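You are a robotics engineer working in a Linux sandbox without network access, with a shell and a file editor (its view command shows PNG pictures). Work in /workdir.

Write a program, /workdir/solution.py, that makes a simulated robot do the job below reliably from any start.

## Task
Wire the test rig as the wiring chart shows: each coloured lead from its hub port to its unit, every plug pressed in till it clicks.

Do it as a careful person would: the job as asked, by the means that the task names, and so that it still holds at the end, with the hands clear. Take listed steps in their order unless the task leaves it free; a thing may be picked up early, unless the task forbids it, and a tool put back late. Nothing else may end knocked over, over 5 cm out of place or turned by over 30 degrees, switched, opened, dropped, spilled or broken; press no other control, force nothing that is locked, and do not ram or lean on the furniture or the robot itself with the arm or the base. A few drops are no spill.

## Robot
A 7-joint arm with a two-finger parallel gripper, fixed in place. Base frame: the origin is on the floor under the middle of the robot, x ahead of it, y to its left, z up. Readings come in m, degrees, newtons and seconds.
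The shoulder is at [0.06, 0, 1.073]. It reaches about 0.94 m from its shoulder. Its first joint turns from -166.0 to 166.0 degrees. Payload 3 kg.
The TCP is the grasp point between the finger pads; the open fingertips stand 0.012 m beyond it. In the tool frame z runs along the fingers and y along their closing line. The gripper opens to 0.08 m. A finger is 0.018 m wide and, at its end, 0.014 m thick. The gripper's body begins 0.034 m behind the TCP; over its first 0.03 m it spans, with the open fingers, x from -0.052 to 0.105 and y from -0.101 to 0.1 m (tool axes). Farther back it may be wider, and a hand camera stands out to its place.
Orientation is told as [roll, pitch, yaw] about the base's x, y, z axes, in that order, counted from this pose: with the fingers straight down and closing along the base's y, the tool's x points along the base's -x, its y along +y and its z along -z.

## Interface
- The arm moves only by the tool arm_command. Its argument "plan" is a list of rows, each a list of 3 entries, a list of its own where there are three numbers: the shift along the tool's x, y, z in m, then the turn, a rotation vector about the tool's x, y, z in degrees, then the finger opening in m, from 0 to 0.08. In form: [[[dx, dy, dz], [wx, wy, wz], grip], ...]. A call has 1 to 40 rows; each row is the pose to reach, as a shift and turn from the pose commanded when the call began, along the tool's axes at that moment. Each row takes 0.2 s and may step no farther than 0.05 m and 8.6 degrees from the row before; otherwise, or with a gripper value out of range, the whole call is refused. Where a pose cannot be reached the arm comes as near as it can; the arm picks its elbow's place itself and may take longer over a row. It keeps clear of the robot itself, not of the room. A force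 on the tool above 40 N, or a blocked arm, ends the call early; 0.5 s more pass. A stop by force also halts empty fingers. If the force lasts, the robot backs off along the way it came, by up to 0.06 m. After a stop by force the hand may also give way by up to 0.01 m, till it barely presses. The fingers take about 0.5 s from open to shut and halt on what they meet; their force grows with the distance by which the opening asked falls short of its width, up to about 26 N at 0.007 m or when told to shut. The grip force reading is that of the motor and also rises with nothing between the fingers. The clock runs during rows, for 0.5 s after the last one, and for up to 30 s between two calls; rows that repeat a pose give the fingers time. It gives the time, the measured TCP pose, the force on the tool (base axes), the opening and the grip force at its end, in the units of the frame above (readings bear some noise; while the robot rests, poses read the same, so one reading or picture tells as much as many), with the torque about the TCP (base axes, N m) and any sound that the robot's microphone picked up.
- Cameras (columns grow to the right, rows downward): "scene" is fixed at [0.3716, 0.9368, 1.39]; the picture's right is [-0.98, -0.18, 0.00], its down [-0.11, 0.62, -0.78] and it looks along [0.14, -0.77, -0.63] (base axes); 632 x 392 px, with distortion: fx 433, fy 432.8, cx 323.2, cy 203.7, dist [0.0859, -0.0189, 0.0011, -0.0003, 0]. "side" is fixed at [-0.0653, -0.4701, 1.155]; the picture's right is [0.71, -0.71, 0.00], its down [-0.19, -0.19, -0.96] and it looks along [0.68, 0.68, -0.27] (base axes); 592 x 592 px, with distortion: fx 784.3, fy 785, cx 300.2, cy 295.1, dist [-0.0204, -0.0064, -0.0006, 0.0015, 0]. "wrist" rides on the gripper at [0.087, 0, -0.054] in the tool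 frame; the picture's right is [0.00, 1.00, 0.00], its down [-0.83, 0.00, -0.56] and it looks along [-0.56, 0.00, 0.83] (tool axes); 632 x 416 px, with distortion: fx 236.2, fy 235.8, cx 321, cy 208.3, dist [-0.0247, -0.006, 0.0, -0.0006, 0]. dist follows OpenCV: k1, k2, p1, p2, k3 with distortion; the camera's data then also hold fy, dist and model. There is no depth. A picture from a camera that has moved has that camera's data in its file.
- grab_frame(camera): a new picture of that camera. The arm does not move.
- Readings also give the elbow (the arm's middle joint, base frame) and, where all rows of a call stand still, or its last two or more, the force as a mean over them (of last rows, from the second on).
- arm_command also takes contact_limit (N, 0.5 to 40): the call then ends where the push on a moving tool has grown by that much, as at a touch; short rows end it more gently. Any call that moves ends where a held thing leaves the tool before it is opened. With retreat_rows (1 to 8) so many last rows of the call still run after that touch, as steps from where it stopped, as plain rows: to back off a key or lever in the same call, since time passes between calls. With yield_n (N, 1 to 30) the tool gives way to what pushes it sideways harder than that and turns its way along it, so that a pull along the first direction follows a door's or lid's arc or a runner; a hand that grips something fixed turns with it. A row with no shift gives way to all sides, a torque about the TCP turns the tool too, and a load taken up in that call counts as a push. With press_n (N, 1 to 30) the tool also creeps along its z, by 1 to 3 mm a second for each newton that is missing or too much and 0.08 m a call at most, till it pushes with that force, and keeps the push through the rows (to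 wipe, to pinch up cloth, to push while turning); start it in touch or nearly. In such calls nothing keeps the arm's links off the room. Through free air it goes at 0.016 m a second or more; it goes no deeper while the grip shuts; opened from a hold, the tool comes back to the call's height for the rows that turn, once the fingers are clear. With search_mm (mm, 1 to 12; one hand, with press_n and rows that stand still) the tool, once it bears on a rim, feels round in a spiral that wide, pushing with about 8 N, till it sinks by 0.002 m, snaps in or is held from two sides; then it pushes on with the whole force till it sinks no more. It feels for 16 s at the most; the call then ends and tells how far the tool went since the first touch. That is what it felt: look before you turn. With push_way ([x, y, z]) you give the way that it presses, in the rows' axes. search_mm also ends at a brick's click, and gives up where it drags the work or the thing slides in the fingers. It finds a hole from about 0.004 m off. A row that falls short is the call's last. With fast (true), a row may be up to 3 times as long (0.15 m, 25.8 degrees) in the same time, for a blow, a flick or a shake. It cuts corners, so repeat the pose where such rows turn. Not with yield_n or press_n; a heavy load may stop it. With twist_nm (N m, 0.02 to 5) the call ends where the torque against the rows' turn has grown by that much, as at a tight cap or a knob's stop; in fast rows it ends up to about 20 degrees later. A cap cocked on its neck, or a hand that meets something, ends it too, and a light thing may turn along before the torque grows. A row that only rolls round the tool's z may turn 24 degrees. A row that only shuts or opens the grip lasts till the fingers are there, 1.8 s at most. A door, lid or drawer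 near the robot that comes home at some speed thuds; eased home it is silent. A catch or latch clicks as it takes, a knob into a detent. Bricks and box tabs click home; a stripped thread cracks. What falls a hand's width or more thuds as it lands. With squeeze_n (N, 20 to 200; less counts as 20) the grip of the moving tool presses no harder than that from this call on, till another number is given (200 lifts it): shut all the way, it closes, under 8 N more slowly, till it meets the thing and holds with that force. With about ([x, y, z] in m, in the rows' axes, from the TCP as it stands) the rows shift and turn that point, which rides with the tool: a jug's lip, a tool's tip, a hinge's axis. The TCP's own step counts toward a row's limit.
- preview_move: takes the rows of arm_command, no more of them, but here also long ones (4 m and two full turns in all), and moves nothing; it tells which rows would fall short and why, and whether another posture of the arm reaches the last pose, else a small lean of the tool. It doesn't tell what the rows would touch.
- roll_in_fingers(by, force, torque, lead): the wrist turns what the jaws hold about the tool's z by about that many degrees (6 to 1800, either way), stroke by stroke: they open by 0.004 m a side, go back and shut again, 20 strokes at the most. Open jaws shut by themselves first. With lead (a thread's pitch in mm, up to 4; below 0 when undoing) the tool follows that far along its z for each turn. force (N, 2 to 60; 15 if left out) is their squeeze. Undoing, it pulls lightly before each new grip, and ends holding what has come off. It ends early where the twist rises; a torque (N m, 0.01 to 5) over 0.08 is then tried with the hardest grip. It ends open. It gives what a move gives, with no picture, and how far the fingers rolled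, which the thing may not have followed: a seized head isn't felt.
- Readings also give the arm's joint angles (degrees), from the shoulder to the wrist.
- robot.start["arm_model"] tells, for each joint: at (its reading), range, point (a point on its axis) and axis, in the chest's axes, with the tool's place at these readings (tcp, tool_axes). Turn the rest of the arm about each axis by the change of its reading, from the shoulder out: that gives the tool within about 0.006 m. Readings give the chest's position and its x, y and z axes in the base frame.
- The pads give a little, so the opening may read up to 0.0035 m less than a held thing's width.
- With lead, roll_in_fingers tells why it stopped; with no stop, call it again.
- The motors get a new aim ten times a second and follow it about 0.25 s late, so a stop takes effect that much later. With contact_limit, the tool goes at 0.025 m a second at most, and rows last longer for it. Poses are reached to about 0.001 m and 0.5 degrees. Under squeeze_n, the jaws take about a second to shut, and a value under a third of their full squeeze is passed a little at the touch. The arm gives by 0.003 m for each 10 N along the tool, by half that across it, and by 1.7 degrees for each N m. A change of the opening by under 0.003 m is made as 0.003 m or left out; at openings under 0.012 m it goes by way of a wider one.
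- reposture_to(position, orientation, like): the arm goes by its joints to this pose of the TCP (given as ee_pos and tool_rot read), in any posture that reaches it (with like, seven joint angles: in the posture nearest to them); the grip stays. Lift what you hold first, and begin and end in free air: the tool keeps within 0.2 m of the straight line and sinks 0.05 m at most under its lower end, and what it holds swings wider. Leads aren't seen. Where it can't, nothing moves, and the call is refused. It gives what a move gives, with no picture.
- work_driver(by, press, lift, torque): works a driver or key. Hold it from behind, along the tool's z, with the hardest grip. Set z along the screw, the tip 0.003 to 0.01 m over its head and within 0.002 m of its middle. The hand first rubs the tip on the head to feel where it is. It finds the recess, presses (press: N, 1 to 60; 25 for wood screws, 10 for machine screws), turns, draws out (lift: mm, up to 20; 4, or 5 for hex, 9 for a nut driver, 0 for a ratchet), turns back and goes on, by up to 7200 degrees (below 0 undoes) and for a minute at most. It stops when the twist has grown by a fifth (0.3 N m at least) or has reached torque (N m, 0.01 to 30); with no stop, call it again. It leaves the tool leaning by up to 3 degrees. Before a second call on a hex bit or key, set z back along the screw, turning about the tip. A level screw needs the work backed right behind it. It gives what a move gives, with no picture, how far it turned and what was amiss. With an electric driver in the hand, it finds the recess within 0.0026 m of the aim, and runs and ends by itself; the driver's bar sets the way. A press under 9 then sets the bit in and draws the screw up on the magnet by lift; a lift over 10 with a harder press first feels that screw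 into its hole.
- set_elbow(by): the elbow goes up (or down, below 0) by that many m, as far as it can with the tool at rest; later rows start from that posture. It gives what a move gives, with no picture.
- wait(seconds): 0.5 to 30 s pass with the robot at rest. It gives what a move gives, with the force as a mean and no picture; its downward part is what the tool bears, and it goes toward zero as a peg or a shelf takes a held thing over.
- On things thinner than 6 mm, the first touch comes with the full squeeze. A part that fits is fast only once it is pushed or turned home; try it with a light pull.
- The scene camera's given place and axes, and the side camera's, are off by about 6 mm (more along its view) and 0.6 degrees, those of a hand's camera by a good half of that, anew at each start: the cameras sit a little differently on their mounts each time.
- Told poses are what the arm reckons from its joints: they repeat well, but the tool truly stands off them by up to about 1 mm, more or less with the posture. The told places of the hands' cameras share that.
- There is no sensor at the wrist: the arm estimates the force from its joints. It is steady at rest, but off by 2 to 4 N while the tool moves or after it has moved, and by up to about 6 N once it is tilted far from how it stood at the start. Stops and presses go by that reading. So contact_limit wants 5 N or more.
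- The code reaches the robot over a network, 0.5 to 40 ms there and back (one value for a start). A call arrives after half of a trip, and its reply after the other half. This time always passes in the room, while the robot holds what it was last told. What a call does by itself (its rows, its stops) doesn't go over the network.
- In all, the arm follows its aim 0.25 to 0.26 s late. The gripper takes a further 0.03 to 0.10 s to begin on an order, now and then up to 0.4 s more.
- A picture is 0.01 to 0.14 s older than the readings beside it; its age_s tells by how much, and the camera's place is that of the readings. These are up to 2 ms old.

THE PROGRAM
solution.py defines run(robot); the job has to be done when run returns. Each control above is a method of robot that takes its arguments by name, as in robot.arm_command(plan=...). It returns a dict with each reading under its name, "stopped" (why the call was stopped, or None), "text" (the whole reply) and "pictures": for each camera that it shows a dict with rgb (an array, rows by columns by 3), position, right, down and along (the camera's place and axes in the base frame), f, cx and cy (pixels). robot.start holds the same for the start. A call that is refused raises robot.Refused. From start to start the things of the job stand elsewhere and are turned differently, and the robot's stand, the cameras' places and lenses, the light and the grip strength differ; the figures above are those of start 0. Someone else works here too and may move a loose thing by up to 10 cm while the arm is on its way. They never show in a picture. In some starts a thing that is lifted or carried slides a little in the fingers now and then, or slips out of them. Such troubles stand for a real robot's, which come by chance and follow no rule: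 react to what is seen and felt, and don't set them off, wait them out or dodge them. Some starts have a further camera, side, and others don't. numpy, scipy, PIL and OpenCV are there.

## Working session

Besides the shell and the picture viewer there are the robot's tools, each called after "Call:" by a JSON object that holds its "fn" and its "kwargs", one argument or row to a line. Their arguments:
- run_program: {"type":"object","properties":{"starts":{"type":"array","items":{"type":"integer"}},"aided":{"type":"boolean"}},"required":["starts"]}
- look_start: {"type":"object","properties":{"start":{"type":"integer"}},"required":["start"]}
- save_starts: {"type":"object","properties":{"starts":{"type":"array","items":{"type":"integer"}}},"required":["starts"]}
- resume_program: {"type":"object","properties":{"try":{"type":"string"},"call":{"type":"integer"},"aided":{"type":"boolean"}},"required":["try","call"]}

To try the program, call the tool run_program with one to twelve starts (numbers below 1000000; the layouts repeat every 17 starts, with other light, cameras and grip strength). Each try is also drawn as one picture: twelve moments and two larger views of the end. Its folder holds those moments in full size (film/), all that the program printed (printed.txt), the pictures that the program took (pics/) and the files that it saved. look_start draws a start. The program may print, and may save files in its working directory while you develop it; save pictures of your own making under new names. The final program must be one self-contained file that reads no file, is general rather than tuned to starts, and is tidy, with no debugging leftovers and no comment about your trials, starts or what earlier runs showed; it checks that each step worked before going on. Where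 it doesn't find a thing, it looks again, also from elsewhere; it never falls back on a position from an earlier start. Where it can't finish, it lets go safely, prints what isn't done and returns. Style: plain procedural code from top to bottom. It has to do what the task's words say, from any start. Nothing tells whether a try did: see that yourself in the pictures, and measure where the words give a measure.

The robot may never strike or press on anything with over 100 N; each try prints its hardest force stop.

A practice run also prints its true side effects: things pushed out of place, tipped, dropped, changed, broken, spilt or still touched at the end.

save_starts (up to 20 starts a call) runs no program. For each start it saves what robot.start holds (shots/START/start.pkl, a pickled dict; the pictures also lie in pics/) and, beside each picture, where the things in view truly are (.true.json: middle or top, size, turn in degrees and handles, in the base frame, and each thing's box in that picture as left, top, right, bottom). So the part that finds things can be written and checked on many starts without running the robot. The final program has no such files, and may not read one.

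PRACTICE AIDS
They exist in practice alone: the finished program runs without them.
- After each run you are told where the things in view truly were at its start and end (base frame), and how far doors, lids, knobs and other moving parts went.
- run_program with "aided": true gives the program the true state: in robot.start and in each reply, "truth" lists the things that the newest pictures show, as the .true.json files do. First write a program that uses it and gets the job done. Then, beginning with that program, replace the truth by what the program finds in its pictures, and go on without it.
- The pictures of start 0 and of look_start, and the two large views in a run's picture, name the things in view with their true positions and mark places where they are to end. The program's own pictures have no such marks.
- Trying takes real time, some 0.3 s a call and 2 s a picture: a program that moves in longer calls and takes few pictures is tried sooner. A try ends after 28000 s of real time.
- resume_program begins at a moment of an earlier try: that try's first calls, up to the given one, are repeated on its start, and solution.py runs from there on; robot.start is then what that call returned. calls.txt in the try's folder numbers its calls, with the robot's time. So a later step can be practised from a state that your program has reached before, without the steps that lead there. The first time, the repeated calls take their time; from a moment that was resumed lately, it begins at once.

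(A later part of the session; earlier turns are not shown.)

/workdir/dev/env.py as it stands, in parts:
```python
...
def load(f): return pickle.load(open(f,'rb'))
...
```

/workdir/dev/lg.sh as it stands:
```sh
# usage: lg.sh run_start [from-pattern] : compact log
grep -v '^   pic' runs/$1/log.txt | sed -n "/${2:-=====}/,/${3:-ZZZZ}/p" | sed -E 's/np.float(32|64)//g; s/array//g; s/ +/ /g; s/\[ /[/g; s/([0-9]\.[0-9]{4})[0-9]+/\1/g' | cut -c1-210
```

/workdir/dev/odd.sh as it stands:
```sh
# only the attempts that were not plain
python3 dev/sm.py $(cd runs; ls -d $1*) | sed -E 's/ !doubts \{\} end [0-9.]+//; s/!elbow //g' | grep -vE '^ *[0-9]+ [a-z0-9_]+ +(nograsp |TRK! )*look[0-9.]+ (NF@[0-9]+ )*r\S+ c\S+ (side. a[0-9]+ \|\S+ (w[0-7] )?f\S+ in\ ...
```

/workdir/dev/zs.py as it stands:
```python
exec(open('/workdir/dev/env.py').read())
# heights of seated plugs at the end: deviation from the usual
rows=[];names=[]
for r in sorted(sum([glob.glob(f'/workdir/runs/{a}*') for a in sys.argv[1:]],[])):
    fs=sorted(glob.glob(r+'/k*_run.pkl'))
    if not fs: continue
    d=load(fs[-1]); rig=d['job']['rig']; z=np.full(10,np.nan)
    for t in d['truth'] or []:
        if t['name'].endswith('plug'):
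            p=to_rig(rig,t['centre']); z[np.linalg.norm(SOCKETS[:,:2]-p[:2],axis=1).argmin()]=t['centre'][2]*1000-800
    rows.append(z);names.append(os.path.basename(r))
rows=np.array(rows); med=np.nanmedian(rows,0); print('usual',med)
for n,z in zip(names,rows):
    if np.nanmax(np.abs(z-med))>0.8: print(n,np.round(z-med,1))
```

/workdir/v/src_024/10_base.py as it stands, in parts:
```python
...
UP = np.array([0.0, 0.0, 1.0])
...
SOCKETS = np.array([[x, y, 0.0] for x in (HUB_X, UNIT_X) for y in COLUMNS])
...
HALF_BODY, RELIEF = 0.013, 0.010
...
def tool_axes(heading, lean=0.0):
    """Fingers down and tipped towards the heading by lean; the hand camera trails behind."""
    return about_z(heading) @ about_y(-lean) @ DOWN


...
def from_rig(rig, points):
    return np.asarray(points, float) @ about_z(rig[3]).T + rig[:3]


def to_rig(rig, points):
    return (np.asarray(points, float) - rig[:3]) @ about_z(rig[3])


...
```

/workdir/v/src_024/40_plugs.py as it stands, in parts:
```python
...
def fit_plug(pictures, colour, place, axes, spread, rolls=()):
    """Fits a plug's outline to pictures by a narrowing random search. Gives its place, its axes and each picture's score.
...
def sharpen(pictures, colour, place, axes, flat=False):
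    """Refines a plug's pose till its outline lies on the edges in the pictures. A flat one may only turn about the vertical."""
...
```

Call:
{"fn": "run_program", "kwargs": {
  "starts": [200,201,202,203,204,205,206,207,208,209,213,215],
  "aided": true
}}

```text
start 200: the program ran to its end; ended at 1037 s after 614 calls; force stops 1, the hardest at 40 N; side effects: none; picture: runs/027_start200/film.png
truly, at the start (base frame, m): red lead middle [0.621, 0.134, 0.757]; red plug middle [0.646, 0.233, 0.76], turned 178.0 degrees; red plug middle [0.602, 0.235, 0.76], turned 178.0 degrees; yellow lead middle [0.375, 0.142, 0.757]; yellow plug middle [0.4, 0.243, 0.76], turned 178.0 degrees; yellow plug middle [0.356, 0.244, 0.76], turned 178.0 degrees; green lead middle [0.703, 0.131, 0.757]; green plug middle [0.728, 0.233, 0.76], turned 178.0 degrees; green plug middle [0.684, 0.234, 0.76], turned 178.0 degrees; white lead middle [0.457, 0.139, 0.757]; white plug middle [0.482, 0.241, 0.76], turned 178.0 degrees; white plug middle [0.438, 0.242, 0.76], turned 178.0 degrees; blue lead middle [0.539, 0.137, 0.757]; blue plug middle [0.564, 0.236, 0.759], turned 178.0 degrees; blue plug middle [0.52, 0.237, 0.759], turned 178.0 degrees; leads tray middle [0.54, 0.16, 0.77], turned 178.0 degrees
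truly, at the end (base frame, m): red lead middle [0.484, 0.551, 0.83]; red plug middle [0.416, 0.543, 0.807], turned -154.0 degrees; red plug middle [0.534, 0.549, 0.806], turned -60.0 degrees; yellow lead middle [0.549, 0.472, 0.832]; yellow plug middle [0.586, 0.458, 0.805], turned -61.0 degrees; yellow plug middle [0.442, 0.497, 0.805], turned 118.0 degrees; green lead middle [0.542, 0.512, 0.845]; green plug middle [0.51, 0.594, 0.805], turned -61.0 degrees; green plug middle [0.467, 0.452, 0.805], turned -61.0 degrees; white lead middle [0.591, 0.403, 0.819]; white plug middle [0.611, 0.413, 0.804], turned -31.0 degrees; white plug middle [0.493, 0.406, 0.804], turned -15.0 degrees; blue lead middle [0.54, 0.448, 0.816]; blue plug middle [0.517, 0.361, 0.81], turned -61.0 degrees; blue plug middle [0.56, 0.504, 0.807], turned -59.0 degrees; test rig middle [0.536, 0.49, 0.785], turned -61.0 degrees

start 201: the program ran to its end; ended at 622 s after 431 calls; force stops 0; side effects: none; picture: runs/027_start201/film.png
truly, at the start (base frame, m): red lead middle [0.761, 0.103, 0.757]; red plug middle [0.775, 0.205, 0.76], turned -175.0 degrees; red plug middle [0.731, 0.201, 0.76], turned -175.0 degrees; yellow lead middle [0.516, 0.082, 0.757]; yellow plug middle [0.529, 0.185, 0.76], turned -175.0 degrees; yellow plug middle [0.485, 0.181, 0.76], turned -175.0 degrees; green lead middle [0.843, 0.11, 0.757]; green plug middle [0.856, 0.214, 0.76], turned -175.0 degrees; green plug middle [0.812, 0.21, 0.76], turned -175.0 degrees; white lead middle [0.598, 0.089, 0.757]; white plug middle [0.611, 0.193, 0.76], turned -175.0 degrees; white plug middle [0.567, 0.189, 0.76], turned -175.0 degrees; blue lead middle [0.679, 0.096, 0.757];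 blue plug middle [0.693, 0.197, 0.759], turned -175.0 degrees; blue plug middle [0.649, 0.194, 0.759], turned -175.0 degrees
truly, at the end (base frame, m): red lead middle [0.69, 0.515, 0.832]; red plug middle [0.605, 0.528, 0.807], turned 138.0 degrees; red plug middle [0.717, 0.488, 0.806], turned -82.0 degrees; yellow lead middle [0.695, 0.427, 0.832]; yellow plug middle [0.728, 0.385, 0.805], turned -84.0 degrees; yellow plug middle [0.612, 0.476, 0.805], turned 96.0 degrees; green lead middle [0.696, 0.478, 0.822]; green plug middle [0.617, 0.424, 0.805], turned 97.0 degrees; green plug middle [0.711, 0.54, 0.805], turned -83.0 degrees; white lead middle [0.717, 0.384, 0.831]; white plug middle [0.734, 0.333, 0.804], turned -54.0 degrees; white plug middle [0.623, 0.373, 0.804], turned 96.0 degrees; blue lead middle [0.717, 0.385, 0.827]; blue plug middle [0.628, 0.321, 0.807], turned 97.0 degrees; blue plug middle [0.723, 0.437, 0.807], turned -84.0 degrees; test rig middle [0.695, 0.433, 0.785], turned -84.0 degrees

start 202: the program ran to its end; ended at 627 s after 418 calls; force stops 0; side effects: none; picture: runs/027_start202/film.png
truly, at the start (base frame, m): red lead middle [0.708, 0.067, 0.757]; red plug middle [0.732, 0.167, 0.76], turned 179.0 degrees; red plug middle [0.688, 0.167, 0.76], turned 179.0 degrees; yellow lead middle [0.462, 0.071, 0.757]; yellow plug middle [0.486, 0.172, 0.76], turned 179.0 degrees; yellow plug middle [0.442, 0.173, 0.76], turned 179.0 degrees; green lead middle [0.79, 0.066, 0.757]; green plug middle [0.814, 0.167, 0.76], turned 179.0 degrees; green plug middle [0.77, 0.168, 0.76], turned 179.0 degrees; white lead middle [0.544, 0.069, 0.757]; white plug middle [0.568, 0.172, 0.76], turned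 179.0 degrees; white plug middle [0.524, 0.172, 0.76], turned 179.0 degrees; blue lead middle [0.626, 0.068, 0.757]; blue plug middle [0.65, 0.168, 0.759], turned 179.0 degrees; blue plug middle [0.606, 0.168, 0.759], turned 179.0 degrees
truly, at the end (base frame, m): red lead middle [0.684, 0.486, 0.833]; red plug middle [0.618, 0.541, 0.807], turned 155.0 degrees; red plug middle [0.694, 0.449, 0.806], turned -114.0 degrees; yellow lead middle [0.649, 0.405, 0.83]; yellow plug middle [0.651, 0.354, 0.805], turned -115.0 degrees; yellow plug middle [0.598, 0.492, 0.805], turned 65.0 degrees; green lead middle [0.667, 0.5, 0.81]; green plug middle [0.576, 0.445, 0.805], turned -113.0 degrees; green plug middle [0.715, 0.496, 0.805], turned -114.0 degrees; white lead middle [0.641, 0.361, 0.834]; white plug middle [0.629, 0.307, 0.804], turned -84.0 degrees; white plug middle [0.555, 0.398, 0.804], turned 20.0 degrees; blue lead middle [0.639, 0.357, 0.827]; blue plug middle [0.532, 0.351, 0.807], turned 66.0 degrees; blue plug middle [0.673, 0.402, 0.807], turned -114.0 degrees; test rig middle [0.647, 0.413, 0.785], turned -114.0 degrees

start 203: the program ran to its end; ended at 555 s after 374 calls; force stops 0; side effects: none; picture: runs/027_start203/film.png
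truly, at the start (base frame, m): red lead middle [0.764, 0.016, 0.757]; red plug middle [0.785, 0.116, 0.76], turned -179.0 degrees; red plug middle [0.741, 0.116, 0.76], turned -179.0 degrees; yellow lead middle [0.519, 0.013, 0.757]; yellow plug middle [0.539, 0.114, 0.76], turned -179.0 degrees; yellow plug middle [0.495, 0.114, 0.76], turned -179.0 degrees; green lead middle [0.847, 0.017, 0.757]; green plug middle [0.867, 0.119, 0.76], turned -179.0 degrees; green plug middle [0.823, 0.119, 0.76], turned -179.0 degrees; white lead middle [0.601, 0.013, 0.757]; white plug middle [0.621, 0.116, 0.76], turned -179.0 degrees; white plug middle [0.577, 0.115, 0.76], turned -179.0 degrees; blue lead middle [0.682, 0.015, 0.757]; blue plug middle [0.703, 0.115, 0.759], turned -179.0 degrees; blue plug middle [0.659, 0.114, 0.759], turned -179.0 degrees; test rig middle [0.694, 0.35, 0.785], turned -80.0 degrees
truly, at the end (base frame, m): red lead middle [0.689, 0.433, 0.833]; red plug middle [0.599, 0.439, 0.807], turned 115.0 degrees; red plug middle [0.713, 0.405, 0.807], turned -79.0 degrees; yellow lead middle [0.701, 0.343, 0.829]; yellow plug middle [0.73, 0.303, 0.804], turned -81.0 degrees; yellow plug middle [0.609, 0.388, 0.805], turned 99.0 degrees; green lead middle [0.695, 0.396, 0.828]; green plug middle [0.617, 0.337, 0.805], turned 99.0 degrees; green plug middle [0.705, 0.457, 0.805], turned -80.0 degrees; white lead middle [0.725, 0.277, 0.833]; white plug middle [0.739, 0.252, 0.804], turned -51.0 degrees; white plug middle [0.626, 0.286, 0.804], turned 100.0 degrees; blue lead middle [0.713, 0.298, 0.822]; blue plug middle [0.633, 0.234, 0.808], turned 100.0 degrees; blue plug middle [0.722, 0.354, 0.807], turned -80.0 degrees; test rig middle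 [0.694, 0.35, 0.785], turned -80.0 degrees

start 204: the program ran to its end; ended at 535 s after 356 calls; force stops 0; side effects: none; picture: runs/027_start204/film.png
truly, at the start (base frame, m): red lead middle [0.624, 0.113, 0.757]; red plug middle [0.638, 0.215, 0.76], turned -176.0 degrees; red plug middle [0.595, 0.212, 0.76], turned -176.0 degrees; yellow lead middle [0.378, 0.096, 0.757]; yellow plug middle [0.393, 0.199, 0.76], turned -176.0 degrees; yellow plug middle [0.349, 0.196, 0.76], turned -176.0 degrees; green lead middle [0.706, 0.119, 0.757]; green plug middle [0.72, 0.223, 0.76], turned -176.0 degrees; green plug middle [0.676, 0.22, 0.76], turned -176.0 degrees; white lead middle [0.46, 0.101, 0.757]; white plug middle [0.475, 0.205, 0.76], turned -176.0 degrees; white plug middle [0.431, 0.202, 0.76], turned -176.0 degrees; blue lead middle [0.542, 0.108, 0.757]; blue plug middle [0.557, 0.209, 0.759], turned -176.0 degrees; blue plug middle [0.513, 0.206, 0.759], turned -176.0 degrees; leads tray middle [0.54, 0.131, 0.77], turned -176.0 degrees
truly, at the end (base frame, m): red lead middle [0.573, 0.529, 0.834]; red plug middle [0.502, 0.58, 0.807], turned 159.0 degrees; red plug middle [0.584, 0.493, 0.806], turned -110.0 degrees; yellow lead middle [0.541, 0.445, 0.83]; yellow plug middle [0.547, 0.396, 0.805], turned -111.0 degrees; yellow plug middle [0.485, 0.53, 0.805], turned 69.0 degrees; green lead middle [0.54, 0.555, 0.819]; green plug middle [0.466, 0.482, 0.805], turned -111.0 degrees; green plug middle [0.602, 0.542, 0.804], turned -110.0 degrees; white lead middle [0.529, 0.397, 0.836]; white plug middle [0.529, 0.347, 0.804], turned -79.0 degrees; white plug middle [0.448, 0.433, 0.804], turned 25.0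 degrees; blue lead middle [0.535, 0.398, 0.826]; blue plug middle [0.428, 0.385, 0.807], turned 69.0 degrees; blue plug middle [0.565, 0.444, 0.807], turned -110.0 degrees; test rig middle [0.539, 0.454, 0.785], turned -111.0 degrees

start 205: the program ran to its end; ended at 643 s after 426 calls; force stops 0; side effects: none; picture: runs/027_start205/film.png
truly, at the start (base frame, m): red lead middle [0.758, -0.008, 0.757]; red plug middle [0.781, 0.092, 0.76], turned 179.0 degrees; red plug middle [0.737, 0.093, 0.76], turned 179.0 degrees; yellow lead middle [0.512, -0.004, 0.757]; yellow plug middle [0.536, 0.097, 0.76], turned 179.0 degrees; yellow plug middle [0.491, 0.097, 0.76], turned 179.0 degrees; green lead middle [0.84, -0.009, 0.757]; green plug middle [0.863, 0.093, 0.76], turned 179.0 degrees; green plug middle [0.819, 0.093, 0.76], turned 179.0 degrees; white lead middle [0.594, -0.006, 0.757]; white plug middle [0.617, 0.096, 0.76], turned 179.0 degrees; white plug middle [0.573, 0.097, 0.76], turned 179.0 degrees; blue lead middle [0.676, -0.006, 0.757]; blue plug middle [0.699, 0.093, 0.759], turned 179.0 degrees; blue plug middle [0.655, 0.093, 0.759], turned 179.0 degrees; leads tray middle [0.677, 0.017, 0.77], turned 179.0 degrees
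truly, at the end (base frame, m): red lead middle [0.662, 0.405, 0.831]; red plug middle [0.578, 0.421, 0.807], turned 113.0 degrees; red plug middle [0.688, 0.377, 0.806], turned -85.0 degrees; yellow lead middle [0.674, 0.304, 0.828]; yellow plug middle [0.696, 0.273, 0.805], turned -85.0 degrees; yellow plug middle [0.582, 0.369, 0.805], turned 95.0 degrees; green lead middle [0.681, 0.352, 0.84]; green plug middle [0.684, 0.429, 0.805], turned -86.0 degrees; green plug middle [0.586, 0.317, 0.805], turned -85.0 degrees; white lead middle [0.68, 0.275, 0.837]; white plug middle [0.701, 0.221, 0.804], turned -55.0 degrees; white plug middle [0.591, 0.265, 0.804], turned 95.0 degrees; blue lead middle [0.684, 0.27, 0.826]; blue plug middle [0.594, 0.213, 0.807], turned 95.0 degrees; blue plug middle [0.692, 0.325, 0.807], turned -85.0 degrees; test rig middle [0.664, 0.323, 0.785], turned -85.0 degrees

start 206: the program ran to its end; ended at 580 s after 389 calls; force stops 0; side effects: none; picture: runs/027_start206/film.png
truly, at the start (base frame, m): red lead middle [0.772, 0.024, 0.757]; red plug middle [0.791, 0.125, 0.76], turned -179.0 degrees; red plug middle [0.747, 0.124, 0.76], turned -179.0 degrees; yellow lead middle [0.526, 0.019, 0.757]; yellow plug middle [0.545, 0.121, 0.76], turned -179.0 degrees; yellow plug middle [0.501, 0.12, 0.76], turned -179.0 degrees; green lead middle [0.854, 0.026, 0.757]; green plug middle [0.873, 0.128, 0.76], turned -179.0 degrees; green plug middle [0.829, 0.127, 0.76], turned -179.0 degrees; white lead middle [0.608, 0.02, 0.757]; white plug middle [0.627, 0.123, 0.76], turned -179.0 degrees; white plug middle [0.583, 0.122, 0.76], turned -179.0 degrees; blue lead middle [0.69, 0.022, 0.757]; blue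 plug middle [0.709, 0.123, 0.759], turned -179.0 degrees; blue plug middle [0.665, 0.122, 0.759], turned -179.0 degrees; test rig middle [0.669, 0.339, 0.785], turned -77.0 degrees
truly, at the end (base frame, m): red lead middle [0.655, 0.42, 0.831]; red plug middle [0.568, 0.423, 0.807], turned 113.0 degrees; red plug middle [0.684, 0.396, 0.806], turned -76.0 degrees; yellow lead middle [0.674, 0.335, 0.83]; yellow plug middle [0.708, 0.295, 0.805], turned -77.0 degrees; yellow plug middle [0.581, 0.372, 0.805], turned 103.0 degrees; green lead middle [0.67, 0.383, 0.828]; green plug middle [0.593, 0.321, 0.805], turned 103.0 degrees; green plug middle [0.672, 0.447, 0.805], turned -77.0 degrees; white lead middle [0.7, 0.293, 0.836]; white plug middle [0.721, 0.244, 0.804], turned -46.0 degrees; white plug middle [0.605, 0.27, 0.804], turned 103.0 degrees; blue lead middle [0.698, 0.291, 0.826]; blue plug middle [0.616, 0.22, 0.807], turned 104.0 degrees; blue plug middle [0.696, 0.346, 0.807], turned -77.0 degrees; test rig middle [0.669, 0.339, 0.785], turned -77.0 degrees

start 207: the program ran to its end; ended at 541 s after 361 calls; force stops 0; side effects: none; picture: runs/027_start207/film.png
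truly, at the start (base frame, m): red lead middle [0.658, 0.077, 0.757]; red plug middle [0.679, 0.178, 0.76], turned -180.0 degrees; red plug middle [0.635, 0.178, 0.76], turned -180.0 degrees; yellow lead middle [0.412, 0.077, 0.757]; yellow plug middle [0.433, 0.178, 0.76], turned -180.0 degrees; yellow plug middle [0.389, 0.178, 0.76], turned -180.0 degrees; green lead middle [0.74, 0.078, 0.757]; green plug middle [0.761, 0.18, 0.76], turned -180.0 degrees; green plug middle [0.717, 0.18, 0.76], turned -180.0 degrees; white lead middle [0.494, 0.076, 0.757]; white plug middle [0.515, 0.179, 0.76], turned -180.0 degrees; white plug middle [0.471, 0.179, 0.76], turned -180.0 degrees; blue lead middle [0.576, 0.077, 0.757]; blue plug middle [0.597, 0.177, 0.759], turned -180.0 degrees; blue plug middle [0.553, 0.177, 0.759], turned -180.0 degrees; leads tray middle [0.576, 0.101, 0.77], turned -180.0 degrees
truly, at the end (base frame, m): red lead middle [0.588, 0.465, 0.83]; red plug middle [0.5, 0.505, 0.807], turned 170.0 degrees; red plug middle [0.596, 0.435, 0.806], turned -101.0 degrees; yellow lead middle [0.564, 0.381, 0.83]; yellow plug middle [0.577, 0.333, 0.805], turned -100.0 degrees; yellow plug middle [0.492, 0.453, 0.805], turned 80.0 degrees; green lead middle [0.543, 0.487, 0.818]; green plug middle [0.482, 0.403, 0.805], turned -99.0 degrees; green plug middle [0.605, 0.486, 0.805], turned -99.0 degrees; white lead middle [0.56, 0.34, 0.833]; white plug middle [0.568, 0.281, 0.804], turned -70.0 degrees; white plug middle [0.473, 0.351, 0.804], turned 75.0 degrees; blue lead middle [0.558, 0.334, 0.822]; blue plug middle [0.462, 0.3, 0.808], turned 80.0 degrees; blue plug middle [0.586, 0.384, 0.807], turned -100.0 degrees; test rig middle [0.559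, 0.389, 0.785], turned -100.0 degrees

start 208: the program ran to its end; ended at 594 s after 414 calls; force stops 0; side effects: none; picture: runs/027_start208/film.png
truly, at the start (base frame, m): red lead middle [0.607, 0.146, 0.757]; red plug middle [0.623, 0.248, 0.76], turned -177.0 degrees; red plug middle [0.579, 0.245, 0.76], turned -177.0 degrees; yellow lead middle [0.362, 0.132, 0.757]; yellow plug middle [0.378, 0.235, 0.76], turned -177.0 degrees; yellow plug middle [0.334, 0.232, 0.76], turned -177.0 degrees; green lead middle [0.689, 0.151, 0.757]; green plug middle [0.705, 0.254, 0.76], turned -177.0 degrees; green plug middle [0.661, 0.251, 0.76], turned -177.0 degrees; white lead middle [0.443, 0.137, 0.757]; white plug middle [0.459, 0.24, 0.76], turned -177.0 degrees; white plug middle [0.415, 0.238, 0.76], turned -177.0 degrees; blue lead middle [0.525, 0.142, 0.757]; blue plug middle [0.541, 0.243, 0.759], turned -177.0 degrees; blue plug middle [0.497, 0.24, 0.759], turned -177.0 degrees; leads tray middle [0.524, 0.165, 0.77], turned -177.0 degrees
truly, at the end (base frame, m): red lead middle [0.572, 0.567, 0.829]; red plug middle [0.485, 0.612, 0.807], turned 168.0 degrees; red plug middle [0.579, 0.539, 0.806], turned -101.0 degrees; yellow lead middle [0.545, 0.487, 0.829]; yellow plug middle [0.559, 0.438, 0.805], turned -101.0 degrees; yellow plug middle [0.475, 0.56, 0.805], turned 79.0 degrees; green lead middle [0.541, 0.583, 0.809]; green plug middle [0.465, 0.509, 0.805], turned -101.0 degrees; green plug middle [0.589, 0.591, 0.804], turned -100.0 degrees; white lead middle [0.542, 0.443, 0.833]; white plug middle [0.549, 0.386, 0.804], turned -71.0 degrees; white plug middle [0.455, 0.458, 0.804], turned 63.0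 degrees; blue lead middle [0.54, 0.44, 0.821]; blue plug middle [0.444, 0.407, 0.807], turned 79.0 degrees; blue plug middle [0.569, 0.488, 0.807], turned -101.0 degrees; test rig middle [0.542, 0.494, 0.785], turned -101.0 degrees

start 209: the program ran to its end; ended at 578 s after 389 calls; force stops 0; side effects: none; picture: runs/027_start209/film.png
truly, at the start (base frame, m): red lead middle [0.671, 0.007, 0.757]; red plug middle [0.689, 0.108, 0.76], turned -178.0 degrees; red plug middle [0.645, 0.106, 0.76], turned -178.0 degrees; yellow lead middle [0.425, -0.002, 0.757]; yellow plug middle [0.443, 0.1, 0.76], turned -178.0 degrees; yellow plug middle [0.399, 0.098, 0.76], turned -178.0 degrees; green lead middle [0.753, 0.01, 0.757]; green plug middle [0.771, 0.113, 0.76], turned -178.0 degrees; green plug middle [0.727, 0.111, 0.76], turned -178.0 degrees; white lead middle [0.507, 0.0, 0.757]; white plug middle [0.525, 0.104, 0.76], turned -178.0 degrees; white plug middle [0.481, 0.102, 0.76], turned -178.0 degrees; blue lead middle [0.589, 0.004, 0.757]; blue plug middle [0.607, 0.104, 0.759], turned -178.0 degrees; blue plug middle [0.563, 0.103, 0.759], turned -178.0 degrees; leads tray middle [0.588, 0.027, 0.77], turned -178.0 degrees
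truly, at the end (base frame, m): red lead middle [0.599, 0.407, 0.83]; red plug middle [0.505, 0.442, 0.807], turned 175.0 degrees; red plug middle [0.605, 0.379, 0.806], turned -96.0 degrees; yellow lead middle [0.577, 0.324, 0.83]; yellow plug middle [0.595, 0.276, 0.805], turned -96.0 degrees; yellow plug middle [0.501, 0.39, 0.805], turned 84.0 degrees; green lead middle [0.561, 0.42, 0.81]; green plug middle [0.495, 0.339, 0.805], turned -96.0 degrees; green plug middle [0.611, 0.431, 0.805], turned -95.0 degrees; white lead middle [0.58, 0.281, 0.832]; white plug middle [0.59, 0.224, 0.804], turned -66.0 degrees; white plug middle [0.49, 0.287, 0.804], turned 84.0 degrees; blue lead middle [0.577, 0.275, 0.821]; blue plug middle [0.483, 0.234, 0.808], turned 84.0 degrees; blue plug middle [0.601, 0.328, 0.807], turned -96.0 degrees; test rig middle [0.573, 0.33, 0.785], turned -96.0 degrees

start 213: the program ran to its end; ended at 590 s after 396 calls; force stops 0; side effects: none; picture: runs/027_start213/film.png
truly, at the start (base frame, m): red lead middle [0.769, 0.047, 0.757]; red plug middle [0.797, 0.146, 0.76], turned 176.0 degrees; red plug middle [0.753, 0.148, 0.76], turned 177.0 degrees; yellow lead middle [0.524, 0.062, 0.757]; yellow plug middle [0.552, 0.162, 0.76], turned 177.0 degrees; yellow plug middle [0.508, 0.165, 0.76], turned 176.0 degrees; green lead middle [0.851, 0.042, 0.757]; green plug middle [0.879, 0.142, 0.76], turned 177.0 degrees; green plug middle [0.835, 0.145, 0.76], turned 176.0 degrees; white lead middle [0.605, 0.057, 0.757]; white plug middle [0.634, 0.158, 0.76], turned 176.0 degrees; white plug middle [0.59, 0.16, 0.76], turned 177.0 degrees; blue lead middle [0.687, 0.052, 0.757]; blue plug middle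 [0.715, 0.15, 0.759], turned 177.0 degrees; blue plug middle [0.671, 0.153, 0.759], turned 176.0 degrees; leads tray middle [0.689, 0.075, 0.77], turned 176.0 degrees
truly, at the end (base frame, m): red lead middle [0.659, 0.466, 0.833]; red plug middle [0.572, 0.471, 0.807], turned -170.0 degrees; red plug middle [0.687, 0.44, 0.806], turned -79.0 degrees; yellow lead middle [0.675, 0.378, 0.83]; yellow plug middle [0.706, 0.338, 0.805], turned -79.0 degrees; yellow plug middle [0.583, 0.42, 0.805], turned 101.0 degrees; green lead middle [0.623, 0.473, 0.816]; green plug middle [0.592, 0.368, 0.805], turned -79.0 degrees; green plug middle [0.677, 0.491, 0.805], turned -78.0 degrees; white lead middle [0.697, 0.34, 0.84]; white plug middle [0.716, 0.287, 0.804], turned -49.0 degrees; white plug middle [0.602, 0.318, 0.804], turned 101.0 degrees; blue lead middle [0.647, 0.362, 0.82]; blue plug middle [0.611, 0.266, 0.807], turned -79.0 degrees; blue plug middle [0.696, 0.388, 0.807], turned -77.0 degrees; test rig middle [0.669, 0.384, 0.785], turned -79.0 degrees

start 215: the program ran to its end; ended at 560 s after 377 calls; force stops 0; side effects: none; picture: runs/027_start215/film.png
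truly, at the start (base frame, m): red lead middle [0.76, 0.093, 0.757]; red plug middle [0.782, 0.193, 0.76], turned 180.0 degrees; red plug middle [0.738, 0.194, 0.76], turned 180.0 degrees; yellow lead middle [0.514, 0.095, 0.757]; yellow plug middle [0.536, 0.196, 0.76], turned 180.0 degrees; yellow plug middle [0.492, 0.197, 0.76], turned 180.0 degrees; green lead middle [0.842, 0.093, 0.757]; green plug middle [0.864, 0.195, 0.76], turned 180.0 degrees; green plug middle [0.82, 0.195, 0.76], turned 180.0 degrees; white lead middle [0.596, 0.094, 0.757]; white plug middle [0.618, 0.197, 0.76], turned 180.0 degrees; white plug middle [0.574, 0.197, 0.76], turned 180.0 degrees; blue lead middle [0.678, 0.094, 0.757]; blue plug middle [0.7, 0.194, 0.759], turned 180.0 degrees; blue plug middle [0.656, 0.194, 0.759], turned 180.0 degrees; leads tray middle [0.678, 0.117, 0.77], turned 180.0 degrees
truly, at the end (base frame, m): red lead middle [0.682, 0.51, 0.829]; red plug middle [0.588, 0.528, 0.807], turned -176.0 degrees; red plug middle [0.699, 0.485, 0.806], turned -85.0 degrees; yellow lead middle [0.68, 0.426, 0.83]; yellow plug middle [0.708, 0.381, 0.805], turned -85.0 degrees; yellow plug middle [0.593, 0.476, 0.805], turned 95.0 degrees; green lead middle [0.65, 0.516, 0.809]; green plug middle [0.597, 0.424, 0.805], turned -84.0 degrees; green plug middle [0.694, 0.537, 0.804], turned -85.0 degrees; white lead middle [0.692, 0.383, 0.832]; white plug middle [0.712, 0.329, 0.804], turned -55.0 degrees; white plug middle [0.602, 0.372, 0.804], turned 95.0 degrees; blue lead middle [0.689, 0.381, 0.821]; blue plug middle [0.605, 0.32, 0.807], turned 95.0 degrees; blue plug middle [0.703, 0.433, 0.807], turned -84.0 degrees; test rig middle [0.675, 0.431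, 0.785], turned -85.0 degrees
```

```bash
cd /workdir; sh dev/odd.sh 027; python3 dev/zs.py 027; cat runs/027*/printed.txt
```

```text
# 027_start200
  20 blue7_20   look0.28 look0.27 look0.30 r-0.0 c1.4 side1 a44 |0/28 w1 f-1.0 in(0,0) <snap12>
 161 green5_161 look0.54 r0.0 c1.3 side1 a44 <thud@188> NF@188
 190 green5_190 look0.63 NF@223 NF@225 NF@226 !blocked TRK! look0.52 NF@264 NF@266 NF@267 !blocked look0.82 !drag 0.03 11 NF@332 TRK! !drag 0.03 169 NF@367 NF@378 nograsp look0.70 r-0.0 c1.4 side0 a45 |-90/28 w3 f0.8 in(
 459 green2_459 !grip_seated 2 (0, 28) <pop@466> |0/28 w0 f-0.4 in(0,0) <snap12>
 610 red0_610   look0.83 r-0.04 c0.3 side1 a45 |0/28 w7 f-5.0 w8 f0.2 in(0,0) R R R R R R R R R
 913 white3_913 look0.51 look0.49 look0.45 !drag 0.03 8 !again look0.81 r-0.11 c0.8 side1 a55 |0/28 w2 f-0.2 in(0,0) <snap16> NF@1026 R
# 027_start201
 271 red6_271   look0.57 r-0.0 c1.2 side1 a45 |0/28 w2 f0.2 in(0,0) R R <snap15> R
 341 red0_341   look0.84 r0.85 c0.4 side1 a44 |0/28 w9 f1.9 in(0,1) <snap17> R
 390 yellow8_390 TRK! look0.81 r-0.0 c1.2 side1 a45 |0/28 w7 f-2.8 f0.5 in(0,0) R <snap18> R
# 027_start202
 578 white3_578 look0.95 r-0.07 c0.7 side1 a54 |0/28 w2 f0.1 in(0,0) <snap17> R !doubts {2: -0.08} end 626.8
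# 027_start203
 508 white3_508 look0.96 r0.26 c1.0 side1 a60 |0/28 w1 f0.2 in(0,0) <snap13> !elbow
# 027_start204
 486 white3_486 look0.95 NF@500 r0.34 c0.5 side1 a50 |0/28 w1 f0.5 in(0,0) <snap11> !doubts {2: -0.08} end 534.6
# 027_start205
 129 green5_129 look0.80 r0.0 c1.2 side1 a45 <thud@154> NF@154
 157 green5_157 TRK! look0.67 r-0.0 c6.3 side1 a84 |0/28 t35 w1 f1.9 in(0,0) <snap14> R
 593 white3_593 look0.96 r0.24 c1.2 side1 a59 |0/28 w2 f0.8 in(0,0) <snap13> R !elbow
# 027_start206
  70 blue4_70   look0.89 r-0.35 c3.9 sideNone a44 |0/28 w2 f-1.0 in(0,0) <snap16>
 448 white9_448 look0.92 r0.0 c1.3 side1 a45 |30/28 w7 f-0.9 in(0,0) R R R R R <snap26> R
 532 white3_532 look0.98 r0.47 c1.4 side1 a55 |0/28 w1 f0.8 in(0,0) <snap14> !doubts {8: -0.1} end 579.6
# 027_start207
 387 yellow1_387 look0.74 r0.5 c5.0 sideNone a59 |0/28 w8 f-1.5 in(0,0) R <snap20> R
# 027_start208
 103 blue4_103  look0.78 r0.18 c0.6 side1 a44 |0/28 w3 f-2.2 w2 f-0.1 in(0,0) <snap13>
# 027_start209
 530 white3_530 look0.88 r0.11 c0.0 side1 a45 |0/28 w1 f0.4 in(0,0) <snap12> !doubts {2: 0.03} end 577.6
# 027_start213
  13 blue7_13   look0.77 r-0.0 c1.3 side1 a44 |0/28 w8 f-2.7 f0.2 in(0,0) <snap18> R
 289 red0_289   look0.90 r0.56 c0.3 side1 a44 |0/28 w9 f1.7 in(0,-1) R <snap18> R
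# 027_start215
usual [7. 5. 5. 4. 7. 5. 6. 7. 5. 4.]
027_start200 [0. 0. 0. 0. 3. 0. 0. 0. 0. 0.]
027_start203 [ 0.  0.  0.  0.  1.  0.  1.  0. -1.  0.]
027_start204 [ 0.  0.  0.  0.  0. -1.  0.  0.  0.  0.]
027_start207 [0. 0. 0. 0. 1. 0. 0. 0. 0. 0.]
027_start208 [ 0.  0.  0.  0.  0. -1.  0.  0.  0.  0.]
027_start209 [0. 0. 0. 0. 1. 0. 0. 0. 0. 0.]
027_start215 [ 0.  0.  0.  0.  0. -1.  0.  0.  0.  0.]
```

```bash
cd /workdir && python3 dev/sm.py 027_start200; sh dev/lg.sh 027_start200 blue4_ green5_ | grep -v "^ \. " | tail -22; cat > dev/track.py <<'E'
exec(open('/workdir/dev/env.py').read())
r,s=sys.argv[1],int(sys.argv[2]); last=None
for f in sorted(glob.glob(f'/workdir/runs/{r}/k*.pkl')):
    d=load(f); rig=d['job']['rig']
    for t in d['truth'] or []:
        if t['name'].endswith('plug') and np.linalg.norm(to_rig(rig,t['centre'])[:2]-SOCKETS[s,:2])<0.008 and (t['centre'][2],t['tilt'])!=last:
            last=t['centre'][2],t['tilt']; print(os.path.basename(f),last)
E
python3 dev/track.py 027_start200 4
```

```text
# 027_start200
  20 blue7_20   look0.28 look0.27 look0.30 r-0.0 c1.4 side1 a44 |0/28 w1 f-1.0 in(0,0) <snap12>
 116 blue4_116  look0.72 r0.73 c2.7 side0 a44 |90/28 w0 f-0.1 in(0,0) <snap5>
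 161 green5_161 look0.54 r0.0 c1.3 side1 a44 <thud@188> NF@188
 190 green5_190 look0.63 NF@223 NF@225 NF@226 !blocked !elbow TRK! look0.52 NF@264 NF@266 NF@267 !blocked look0.82 !drag 0.03 11 NF@332 TRK! !drag 0.03 169 NF@367 NF@378 nograsp look0.70 r-0.0 c1.4 side0 a45 |-90/28 w3 f0.8 in(0,0) <snap12>
 459 green2_459 !grip_seated 2 (0, 28) <pop@466> !elbow |0/28 w0 f-0.4 in(0,0) <snap12>
 508 green2_508 !elbow look0.77 r0.92 c2.6 side1 a44 |0/28 w2 f-0.4 in(0,0) <snap8>
 548 red6_548   !elbow look0.65 NF@573 r0.0 c1.3 side1 a45 |0/28 w3 f0.5 in(0,0) <snap10>
 610 red0_610   !elbow look0.83 r-0.04 c0.3 side1 a45 |0/28 w7 f-5.0 w8 f0.2 in(0,0) R R R R R R R R R
 697 red0_697   !elbow look0.85 r-0.3 c1.4 side1 a59 |0/28 w5 f0.3 in(0,0) <snap17> R
 740 yellow8_740 TRK! look0.61 r0.0 c1.3 side1 a44 |0/28 w3 f-0.4 in(0,0) <snap15> R
 805 yellow1_805 !elbow look0.71 r0.25 c0.9 side1 a45 |0/28 w1 f0.1 in(0,0) <snap11>
 845 white9_845 !elbow look0.94 r-0.0 c1.3 side1 a44 |30/28 w1 f-0.3 in(0,0) <snap14> R
 913 white3_913 look0.51 look0.49 look0.45 !drag 0.03 8 !elbow !elbow !again look0.81 r-0.11 c0.8 side1 a55 |0/28 w2 f-0.2 in(0,0) <snap16> NF@1026 R !doubts {} end 1036.7
track 21 [-0.0594 0.2397 -0.0462]
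fit blue [-0.1468 -0.0222 -0.0266] [-0.7731 -0.0347 -0.6333] 0.7525 0.808 [0.8205 0.9193]
plug blue [-0.147 -0.0224 -0.0261] [-0.77 -0.04 -0.64] roll 0.75 cost 2.2 err [0.2 1. -1.3] -3 17
fit blue [0.1381 0.0482 -0.0562] [-0.7856 -0.4089 0.4644] 0.3672 0.5827 [0.7158 0.281 ]
last look [0.7219] [0.5838 0.3634 0.4583] tool z [-0.0926 -0.0784 -0.9926] y [0.0127 0.9967 -0.0799]
plug blue [-0.1476 -0.0229 -0.0254] [-0.79 -0.06 -0.62] roll 0.73 cost 2.7 err [-0.1 0.2 -0.7] -1 3
held {'colour': 'blue', 'side': 0, 'pivot': ([0.0002, 0. , 0.0028]), 'angle': (44.8978), 'length': (0.0279)}
 true picked blue rig [-0.1467 -0.0222 -0.0244] tool [0.0038 0.0004 0.0059] yaw -192 tilt 55
track 20 [-0.1228 -0.4749 -0.0262]
stance 90 28
track 15 [0.6878 0.1027 -0.0394]
 true carried blue rig [-0.0359 -0.1039 0.0436] tool [0.0032 -0.0006 0.0058] yaw -180 tilt 20
 true wiped blue rig [-0.0534 -0.1045 0.0176] tool [0.0008 0. 0.0077] yaw -180 tilt 0
lean 0.003 depth -0.1446 [-2.8 0.2 4.6] [0.06 -0.08 -0.03] {'snap'}
felt -0.1446
lean 0.005 depth 1.4 [1.2 -0.7 2.7] [0.15 -0.02 0.1 ] set()
lean 0.005 depth 3.4 [0. -1. 6.6] [0.07 0.01 0.13] set()
ENTERED 0 0
lean 0.008 depth 8.7 [-0.6 -0.5 5.6] [0.13 -0.01 0.13] {'snap'}
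lean 0 depth 8.7 [0.9 -2.7 -0.9] [0.05 -0.09 0.1 ] {'snap'}
 true pressed blue rig [-0.0784 -0.1044 0.0146] tool [0.0023 -0.0004 0.0071] yaw -90 tilt 0
===== green5_161
k028_view.pkl (0.807, 1)
k060_view.pkl (0.808, 11)
k065_insert.pkl (0.809, 10)
k070_insert.pkl (0.809, 9)
k084_insert.pkl (0.809, 8)
k094_insert.pkl (0.809, 7)
k096_view.pkl (0.809, 9)
k099_insert.pkl (0.809, 8)
k101_view.pkl (0.809, 7)
k107_view.pkl (0.809, 9)
k127_square_up.pkl (0.809, 14)
k128_view.pkl (0.81, 4)
```

```bash
cd /workdir && nproc && cat > dev/proud.py <<'E'
import os; os.environ['OMP_NUM_THREADS']=os.environ['OPENBLAS_NUM_THREADS']='1'
exec(open('/workdir/dev/env.py').read())
def DBG(*a): pass
from multiprocessing import Pool
USUAL=np.array([6.5,5,5,4,7,4.7,6.2,7,4.8,4])
def one(r):
    fs=sorted(glob.glob(r+'/k*.pkl'))
    if not fs[-1].endswith('run.pkl'): return None
    D=[load(f) for f in fs[-3:]]; job=D[-1]['job']; pics=[d['pic'] for d in D[:2]]; rig=job['rig']
    out=np.zeros((10,5))
    for colour,sockets in job['wiring'].items():
        for s in sockets:
            seat=from_rig(rig,SOCKETS[s]+UP*HALF_BODY)
            p,A,sc=fit_plug(pics,colour,seat,tool_axes(rig[3]),np.diag([0.001,0.001,0.001,0.04,0.04,0]))
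            p2,A2=sharpen(pics,colour,p,A)
            t=min([t for t in D[-1]['truth'] if t['name']==colour+' plug'],key=lambda t:np.linalg.norm(t['centre']-seat))
            out[s]=[t['centre'][2]*1000-800-USUAL[s],(p-seat)[2]*1000,(p2-seat)[2]*1000,sc.min(),t['tilt']]
    return out
runs=sorted(sum([glob.glob(f'/workdir/runs/{a}*') for a in sys.argv[1:]],[]))
with Pool(4) as P: R=np.array(P.map(one,runs))
np.set_printoptions(precision=1)
for k in (1,2):
    e=R[...,k]-R[...,0]; print('median',np.median(e,0),'sd',e.std(0),'max',e.max(0),'min',e.min(0),sep='\n ')
for i,s in np.argwhere((R[...,0]>1.4)|(R[...,4]>6)): print(runs[i][-12:],s,R[i,s])
E
python3 dev/proud.py 018 019 024 027
```

```text
2Traceback (most recent call last):
  File "/workdir/dev/proud.py", line 23, in <module>
    e=R[...,k]-R[...,0]; print('median',np.median(e,0),'sd',e.std(0),'max',e.max(0),'min',e.min(0),sep='\n ')
      ~~~~~~~~^~~~~~~~~
TypeError: unsupported operand type(s) for -: 'NoneType' and 'NoneType'
```

```bash
cd /workdir && ls runs/027_start200/k*.pkl | tail -4; sed -i "s/    if not fs\[-1\].endswith('run.pkl'): return None/    fs=fs[:-1]/; s/Pool(4)/Pool(2)/" dev/proud.py; time python3 dev/proud.py 018 019 024 027
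```

```text
runs/027_start200/k128_view.pkl
runs/027_start200/k129_view.pkl
runs/027_start200/k130_run.pkl
runs/027_start200/k131_<module>.pkl
median
 [-0.7  2.1  2.1  1.1  0.4  0.9  1.2  0.8  1.9  0.3]
 sd
 [1.1 1.2 1.3 1.  1.1 1.6 0.9 1.1 1.3 3. ]
 max
 [ 1.3  6.4  4.   4.   4.   3.9  3.7  3.5  4.4 12.6]
 min
 [-2.8  0.5 -0.4 -1.8 -2.2 -3.4 -0.8 -2.  -1.  -5.4]
median
 [-0.6  0.   0.4 -1.1 -0.3 -0.7 -0.4  0.4  0.5 -1.9]
 sd
 [0.9 2.3 0.9 0.6 1.3 1.2 1.2 1.6 1.4 5.2]
 max
 [ 0.8 10.5  3.2 -0.2  2.7  1.7  2.8  8.4  3.6 10.8]
 min
 [ -3.6  -2.3  -2.1  -2.5  -3.1  -4.4  -3.1  -3.2  -2.7 -16.3]
s/018_start9 6 [1.8 2.3 1.7 0.9 2. ]
024_start111 1 [2.  4.1 2.8 0.7 1. ]
024_start116 6 [2.8 2.5 2.5 0.8 4. ]
027_start200 4 [3.  4.7 5.7 0.5 4. ]
real	1m3.696s
user	1m47.117s
sys	0m7.599s
```

```bash
cd /workdir && sh dev/lg.sh 027_start200 green5_161 green2_459 | sed -E "s/q \[[^]]*\]//; s/the force on the tool changed.*//" | grep -v "^fit\|^track" | sed -n '14,95p' | cut -c1-150; grep -n "pic\|=====" runs/027_start200/log.txt | sed -n '/green5_190/,/green2_459/p' | awk '{printf "%s ", $3}'
```

```text
held {'colour': 'green', 'side': 1, 'pivot': ([-0.0046, 0. , 0.0075]), 'angle': (44.9582), 'length': (0.0320)}
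 true picked green rig [0.0032 -0.2958 -0.0314] tool [0.0022 -0.0001 0.0127] yaw 151 tilt 91
 . 188.4 [-0.0064 -0.3124 0.1426] [-0.5, 44.9, -91.7] F [-0.9 -0.6 -1.7] w 0.0 28.6  thud
NOT FOLLOWED stopped in row 9: the held thing left the tool; the commanded pose is now the measured one []
 . 189.3 [-0.0063 -0.3125 0.1428] [-0.5, 44.9, -91.7] F [-0.8 -0.9 -1.6] w 0.0241 0.0  
 . 190.8 [-0.0306 -0.3549 0.2046] [-0.5, 44.9, -91.7] F [-0.2 -0.5 -1.9] w 0.0241 0.1  
===== green5_190
 . 194.5 [-0.144 0.1345 0.1241] [0.1, 10.0, 29.1] F [-0.7 -0.5 -0.7] w 0.0799 0.1  
 . 196.1 [-0.1439 -0.0069 0.124 ] [0.2, 10.0, 29.0] F [-0.4 -0. -0.4] w 0.0799 0.1  
 . 202.8 [-0.105 0.0535 0.2519] [0.1, 18.0, -11.7] F [0.4 -0.6 -2.3] w 0.0799 0.0  
 . 210.7 [-0.0263 -0.2681 0.1234] [0.1, 10.1, 28.9] F [-0.8 -0.7 -0.7] w 0.0799 0.1  
 . 212.3 [0.0695 -0.3694 0.124 ] [0.0, 10.1, 28.8] F [1.2 -2. -0.7] w 0.0799 0.0  
plug green [-0.0125 -0.2792 -0.0332] [0.47 0.88 0. ] roll 0.0 cost 1.3 err [-0. -0.8 -0.8] 0 0
plug green [0.0416 -0.3186 -0.0332] [0.61 0.79 0. ] roll 0.0 cost 2.0 err [-0.4 -0.9 -0.8] 0 0
 . 220.2 [-0.0285 -0.3081 0.0324] [-0.2, 45.0, -89.4] F [0.3 1. -0.4] w 0.0238 0.0  
 . 221.6 [-0.0274 -0.3086 0.008 ] [-0.1, 45.0, -89.3] F [-0.5 -1.3 -0.7] w 0.0238 0.0  
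last look [0.6289] [0.3698 -0.453 -0.0269] tool z [0.3349 0.6236 -0.7064] y [0.8809 -0.4733 -0.0002]
plug green [-0.0124 -0.2787 -0.0336] [0.47 0.88 -0. ] roll -0.0 cost 1.3 err [-0.2 -0.3 -1.2] 0 0
 . 223.9 [-0.019 -0.2916 -0.012 ] [-0.2, 45.0, -89.4] F [0.1 -0.6 -0.7] w 0.0238 0.0  
NOT FOLLOWED stopped in row 5: 
 . 225.2 [-0.0188 -0.2915 -0.012 ] [-0.3, 45.0, -89.4] F [-0. -0.7 0.1] w 0.0238 0.3  
NOT FOLLOWED stopped in row 4: 
 . 226.6 [-0.0186 -0.2913 -0.012 ] [0.4, 45.1, -89.0] F [-0.5 0.7 1.1] w 0.0238 0.4  
NOT FOLLOWED stopped in row 4: 
! blocked
 . 228.1 [-0.0424 -0.3352 0.0492] [0.5, 45.1, -88.9] F [-0.5 -1.2 -2.5] w 0.0238 0.0  
 . 232.4 [-0.1447 0.1344 0.1232] [-0.1, 10.1, 29.1] F [-0.3 -0.7 -0.3] w 0.0799 0.0  
 . 234.0 [-0.1436 -0.007 0.1244] [0.0, 10.1, 29.1] F [-0.5 -0.2 0. ] w 0.0799 0.1  
 . 241.3 [-0.1058 0.0527 0.2516] [-0.3, 18.0, -11.9] F [-1.5 -2.4 -2.5] w 0.0799 0.0  
 . 249.5 [0.0811 -0.3318 0.1229] [-0.3, 10.2, 29.1] F [-1.4 -0.7 0.2] w 0.0799 0.0  
 . 251.1 [-0.0567 -0.3048 0.1246] [-0.3, 10.1, 29.1] F [-1.6 -0.5 -2.7] w 0.0799 0.0  
 . 252.1 [-0.0568 -0.3045 0.1243] [-0.3, 10.2, 29.1] F [-0.3 -0.3 -2.4] w 0.0799 0.1  
! elbow
plug green [-0.0122 -0.2796 -0.033 ] [0.48 0.88 0. ] roll -0.0 cost 1.3 err [-0.8 -1. -0.5] 0 0
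plug green [0.0417 -0.319 -0.0337] [0.62 0.78 0. ] roll 0.0 cost 2.0 err [-0.3 -1.2 -1.3] 0 0
 . 260.6 [-0.0277 -0.3083 0.0331] [-0.1, 44.9, -89.5] F [0.3 0.1 -0.6] w 0.0241 0.0  
 . 262.1 [-0.0282 -0.3094 0.008 ] [-0.1, 44.8, -89.5] F [-1.6 -0.7 -0.4] w 0.0241 0.0  
last look [0.5185] [0.4865 -0.0873 -0.0056] tool z [0.3394 0.6215 -0.7061] y [0.8783 -0.4781 0.0013]
plug green [-0.0122 -0.2793 -0.0334] [0.47 0.88 -0. ] roll 0.0 cost 1.3 err [-0.9 -0.8 -1. ] 0 0
 . 264.8 [-0.0169 -0.2893 -0.012 ] [-0.2, 44.9, -89.0] F [0.4 -0.2 3.1] w 0.0241 0.0  
NOT FOLLOWED stopped in row 5: 
 . 266.0 [-0.0173 -0.2904 -0.0121] [-0.2, 45.1, -89.0] F [1. -0.3 1.5] w 0.0241 0.7  
NOT FOLLOWED stopped in row 4: 
 . 267.2 [-0.0181 -0.2909 -0.0121] [-0.2, 45.0, -89.0] F [-0.1 -1.4 0.6] w 0.0241 0.6  
NOT FOLLOWED stopped in row 4: 
! blocked
 . 268.7 [-0.0415 -0.3344 0.0492] [-0.4, 44.9, -89.5] F [0.3 -0.2 -3.3] w 0.0241 0.1  
 . 273.0 [-0.142 0.1355 0.1227] [-0.2, 10.3, 28.6] F [-0.1 -0.8 0.1] w 0.0799 0.1  
 . 274.7 [-0.1435 -0.0063 0.1248] [-0.2, 10.3, 28.6] F [-0.5 -1.5 -1.9] w 0.0799 0.1  
 . 281.0 [-0.1056 0.0525 0.2523] [-0.2, 18.0, -12.2] F [-1.7 -2.8 -1.4] w 0.0799 0.2  
 . 288.8 [-0.0249 -0.2635 0.1231] [-0.1, 10.2, 28.8] F [-0.8 0.4 -1.2] w 0.0799 0.0  
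 . 290.5 [0.0719 -0.3664 0.1234] [-0.1, 10.2, 28.8] F [-0.9 -0.2 -0.9] w 0.0799 0.1  
plug green [-0.0103 -0.2773 -0.033 ] [0.49 0.87 0. ] roll -0.0 cost 1.3 err [-0.9 -1. -0.6] 0 -1
plug green [0.0435 -0.3161 -0.0335] [0.62 0.79 0. ] roll 0.0 cost 2.0 err [-0.7 -0.8 -1.1] 0 0
 . 298.8 [0.0201 -0.3392 0.0345] [8.4, 44.7, -93.2] F [0. -0.4 -1. ] w 0.0238 0.0  
 . 300.3 [0.0204 -0.3392 0.0098] [8.4, 44.7, -93.2] F [-1. -1.5 -0.2] w 0.0238 0.1  
last look [0.8174] [-0.0361 0.3866 0.0105] tool z [0.4935 0.5129 -0.7024] y [0.784 -0.612 0.1039]
plug green [0.0441 -0.3156 -0.0339] [0.62 0.79 -0. ] roll -0.0 cost 6.4 err [-0.5 -0. -1.5] 0 0
 . 305.2 [-0.1413 0.1349 0.124 ] [-0.3, 10.1, 28.8] F [-0.1 -0.5 -0.4] w 0.0799 0.1  
 . 306.9 [-0.1436 -0.0062 0.1238] [-0.3, 10.1, 28.7] F [-0.4 0.1 -0.2] w 0.0799 0.1  
 . 313.9 [-0.1055 0.0519 0.2517] [-0.2, 18.1, -12.0] F [0.4 -1.7 -2.1] w 0.0799 0.0  
 . 321.4 [-0.0243 -0.264 0.1241] [0.1, 10.3, 29.1] F [-1.2 0.1 0.4] w 0.0799 0.0  
 . 323.1 [0.072 -0.3665 0.1235] [-0.1, 10.2, 28.7] F [0.7 -0.7 -1.5] w 0.0799 0.0  
plug green [-0.0104 -0.2774 -0.0331] [0.48 0.88 0. ] roll -0.0 cost 1.3 err [-1. -0.7 -0.7] 0 -1
plug green [0.0434 -0.3165 -0.0331] [0.62 0.79 0. ] roll 0.0 cost 2.0 err [-0.8 -0.8 -0.7] 0 0
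! drag 0.03 11
 . 329.5 [-0.0111 -0.2775 0.0194] [0.0, 0.3, 88.7] F [-1.4 1. -2.3] w 0.0296 0.0  
 . 332.1 [-0.0103 -0.2778 -0.0144] [0.1, 0.2, 88.7] F [-2.4 0.6 0.2] w 0.0299 0.1  
NOT FOLLOWED stopped in row 10: 
 . 332.8 [-0.0103 -0.2775 -0.0123] [0.0, 0.2, 88.7] F [-1.7 -0.2 -2.6] w 0.0296 0.1  
 . 333.8 [-0.0103 -0.2775 -0.0123] [0.0, 0.2, 88.7] F [-1.6 -0.3 -2.7] w 0.0 29.1  
 . 334.7 [-0.0103 -0.2775 -0.0123] [0.0, 0.2, 88.7] F [-1.6 -0.3 -2.7] w 0.0241 0.1  
 . 336.4 [-0.0108 -0.277 0.0694] [0.0, 0.2, 88.7] F [0.1 -0.2 -2.9] w 0.0241 0.1  
 . 339.5 [-0.1447 0.1343 0.1234] [0.1, 10.1, 29.2] F [-1.3 -0.7 -0.1] w 0.0799 0.0  
 . 341.0 [-0.1437 -0.0062 0.1246] [0.2, 10.1, 29.2] F [-0.6 0.1 -0.6] w 0.0799 0.2  
 . 347.9 [-0.106 0.0529 0.2519] [0.1, 17.8, -11.7] F [-1.7 -0.6 -2.4] w 0.0799 0.1  
 . 356.3 [0.0829 -0.3299 0.1232] [0.1, 9.9, 29.3] F [-1.6 -2.7 -0.9] w 0.0799 0.0  
 . 358.1 [-0.0549 -0.3031 0.1236] [0.0, 9.8, 29.3] F [-1.6 -1. -2.1] w 0.0799 0.1  
plug green [-0.01 -0.2793 -0.0331] [0.48 0.87 0. ] roll -0.0 cost 1.3 err [-0.8 -1.1 -0.7] 0 -1
plug green [0.0442 -0.3182 -0.034 ] [0.62 0.78 0. ] roll -0.0 cost 2.0 err [-0.2 -0.8 -1.6] 0 0
! drag 0.03 169
 . 364.7 [0.0397 -0.3248 0.0226] [0.1, -14.8, 59.2] F [-0.7 0.2 -2.1] w 0.0299 0.1  
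 k032_view k033_view k034_view k035_view k036_view k037_pick k038_view k039_view k040_view k041_view k042_view k043_pick k044_view k045_view k046_view k047_view k048_view k049_pick k050_view k051_view k052_view k053_view k054_view k055_view k056_view k057_view k058_view k059_view k060_view k061_view k062_pick picked k063_insert k064_square_up  
```

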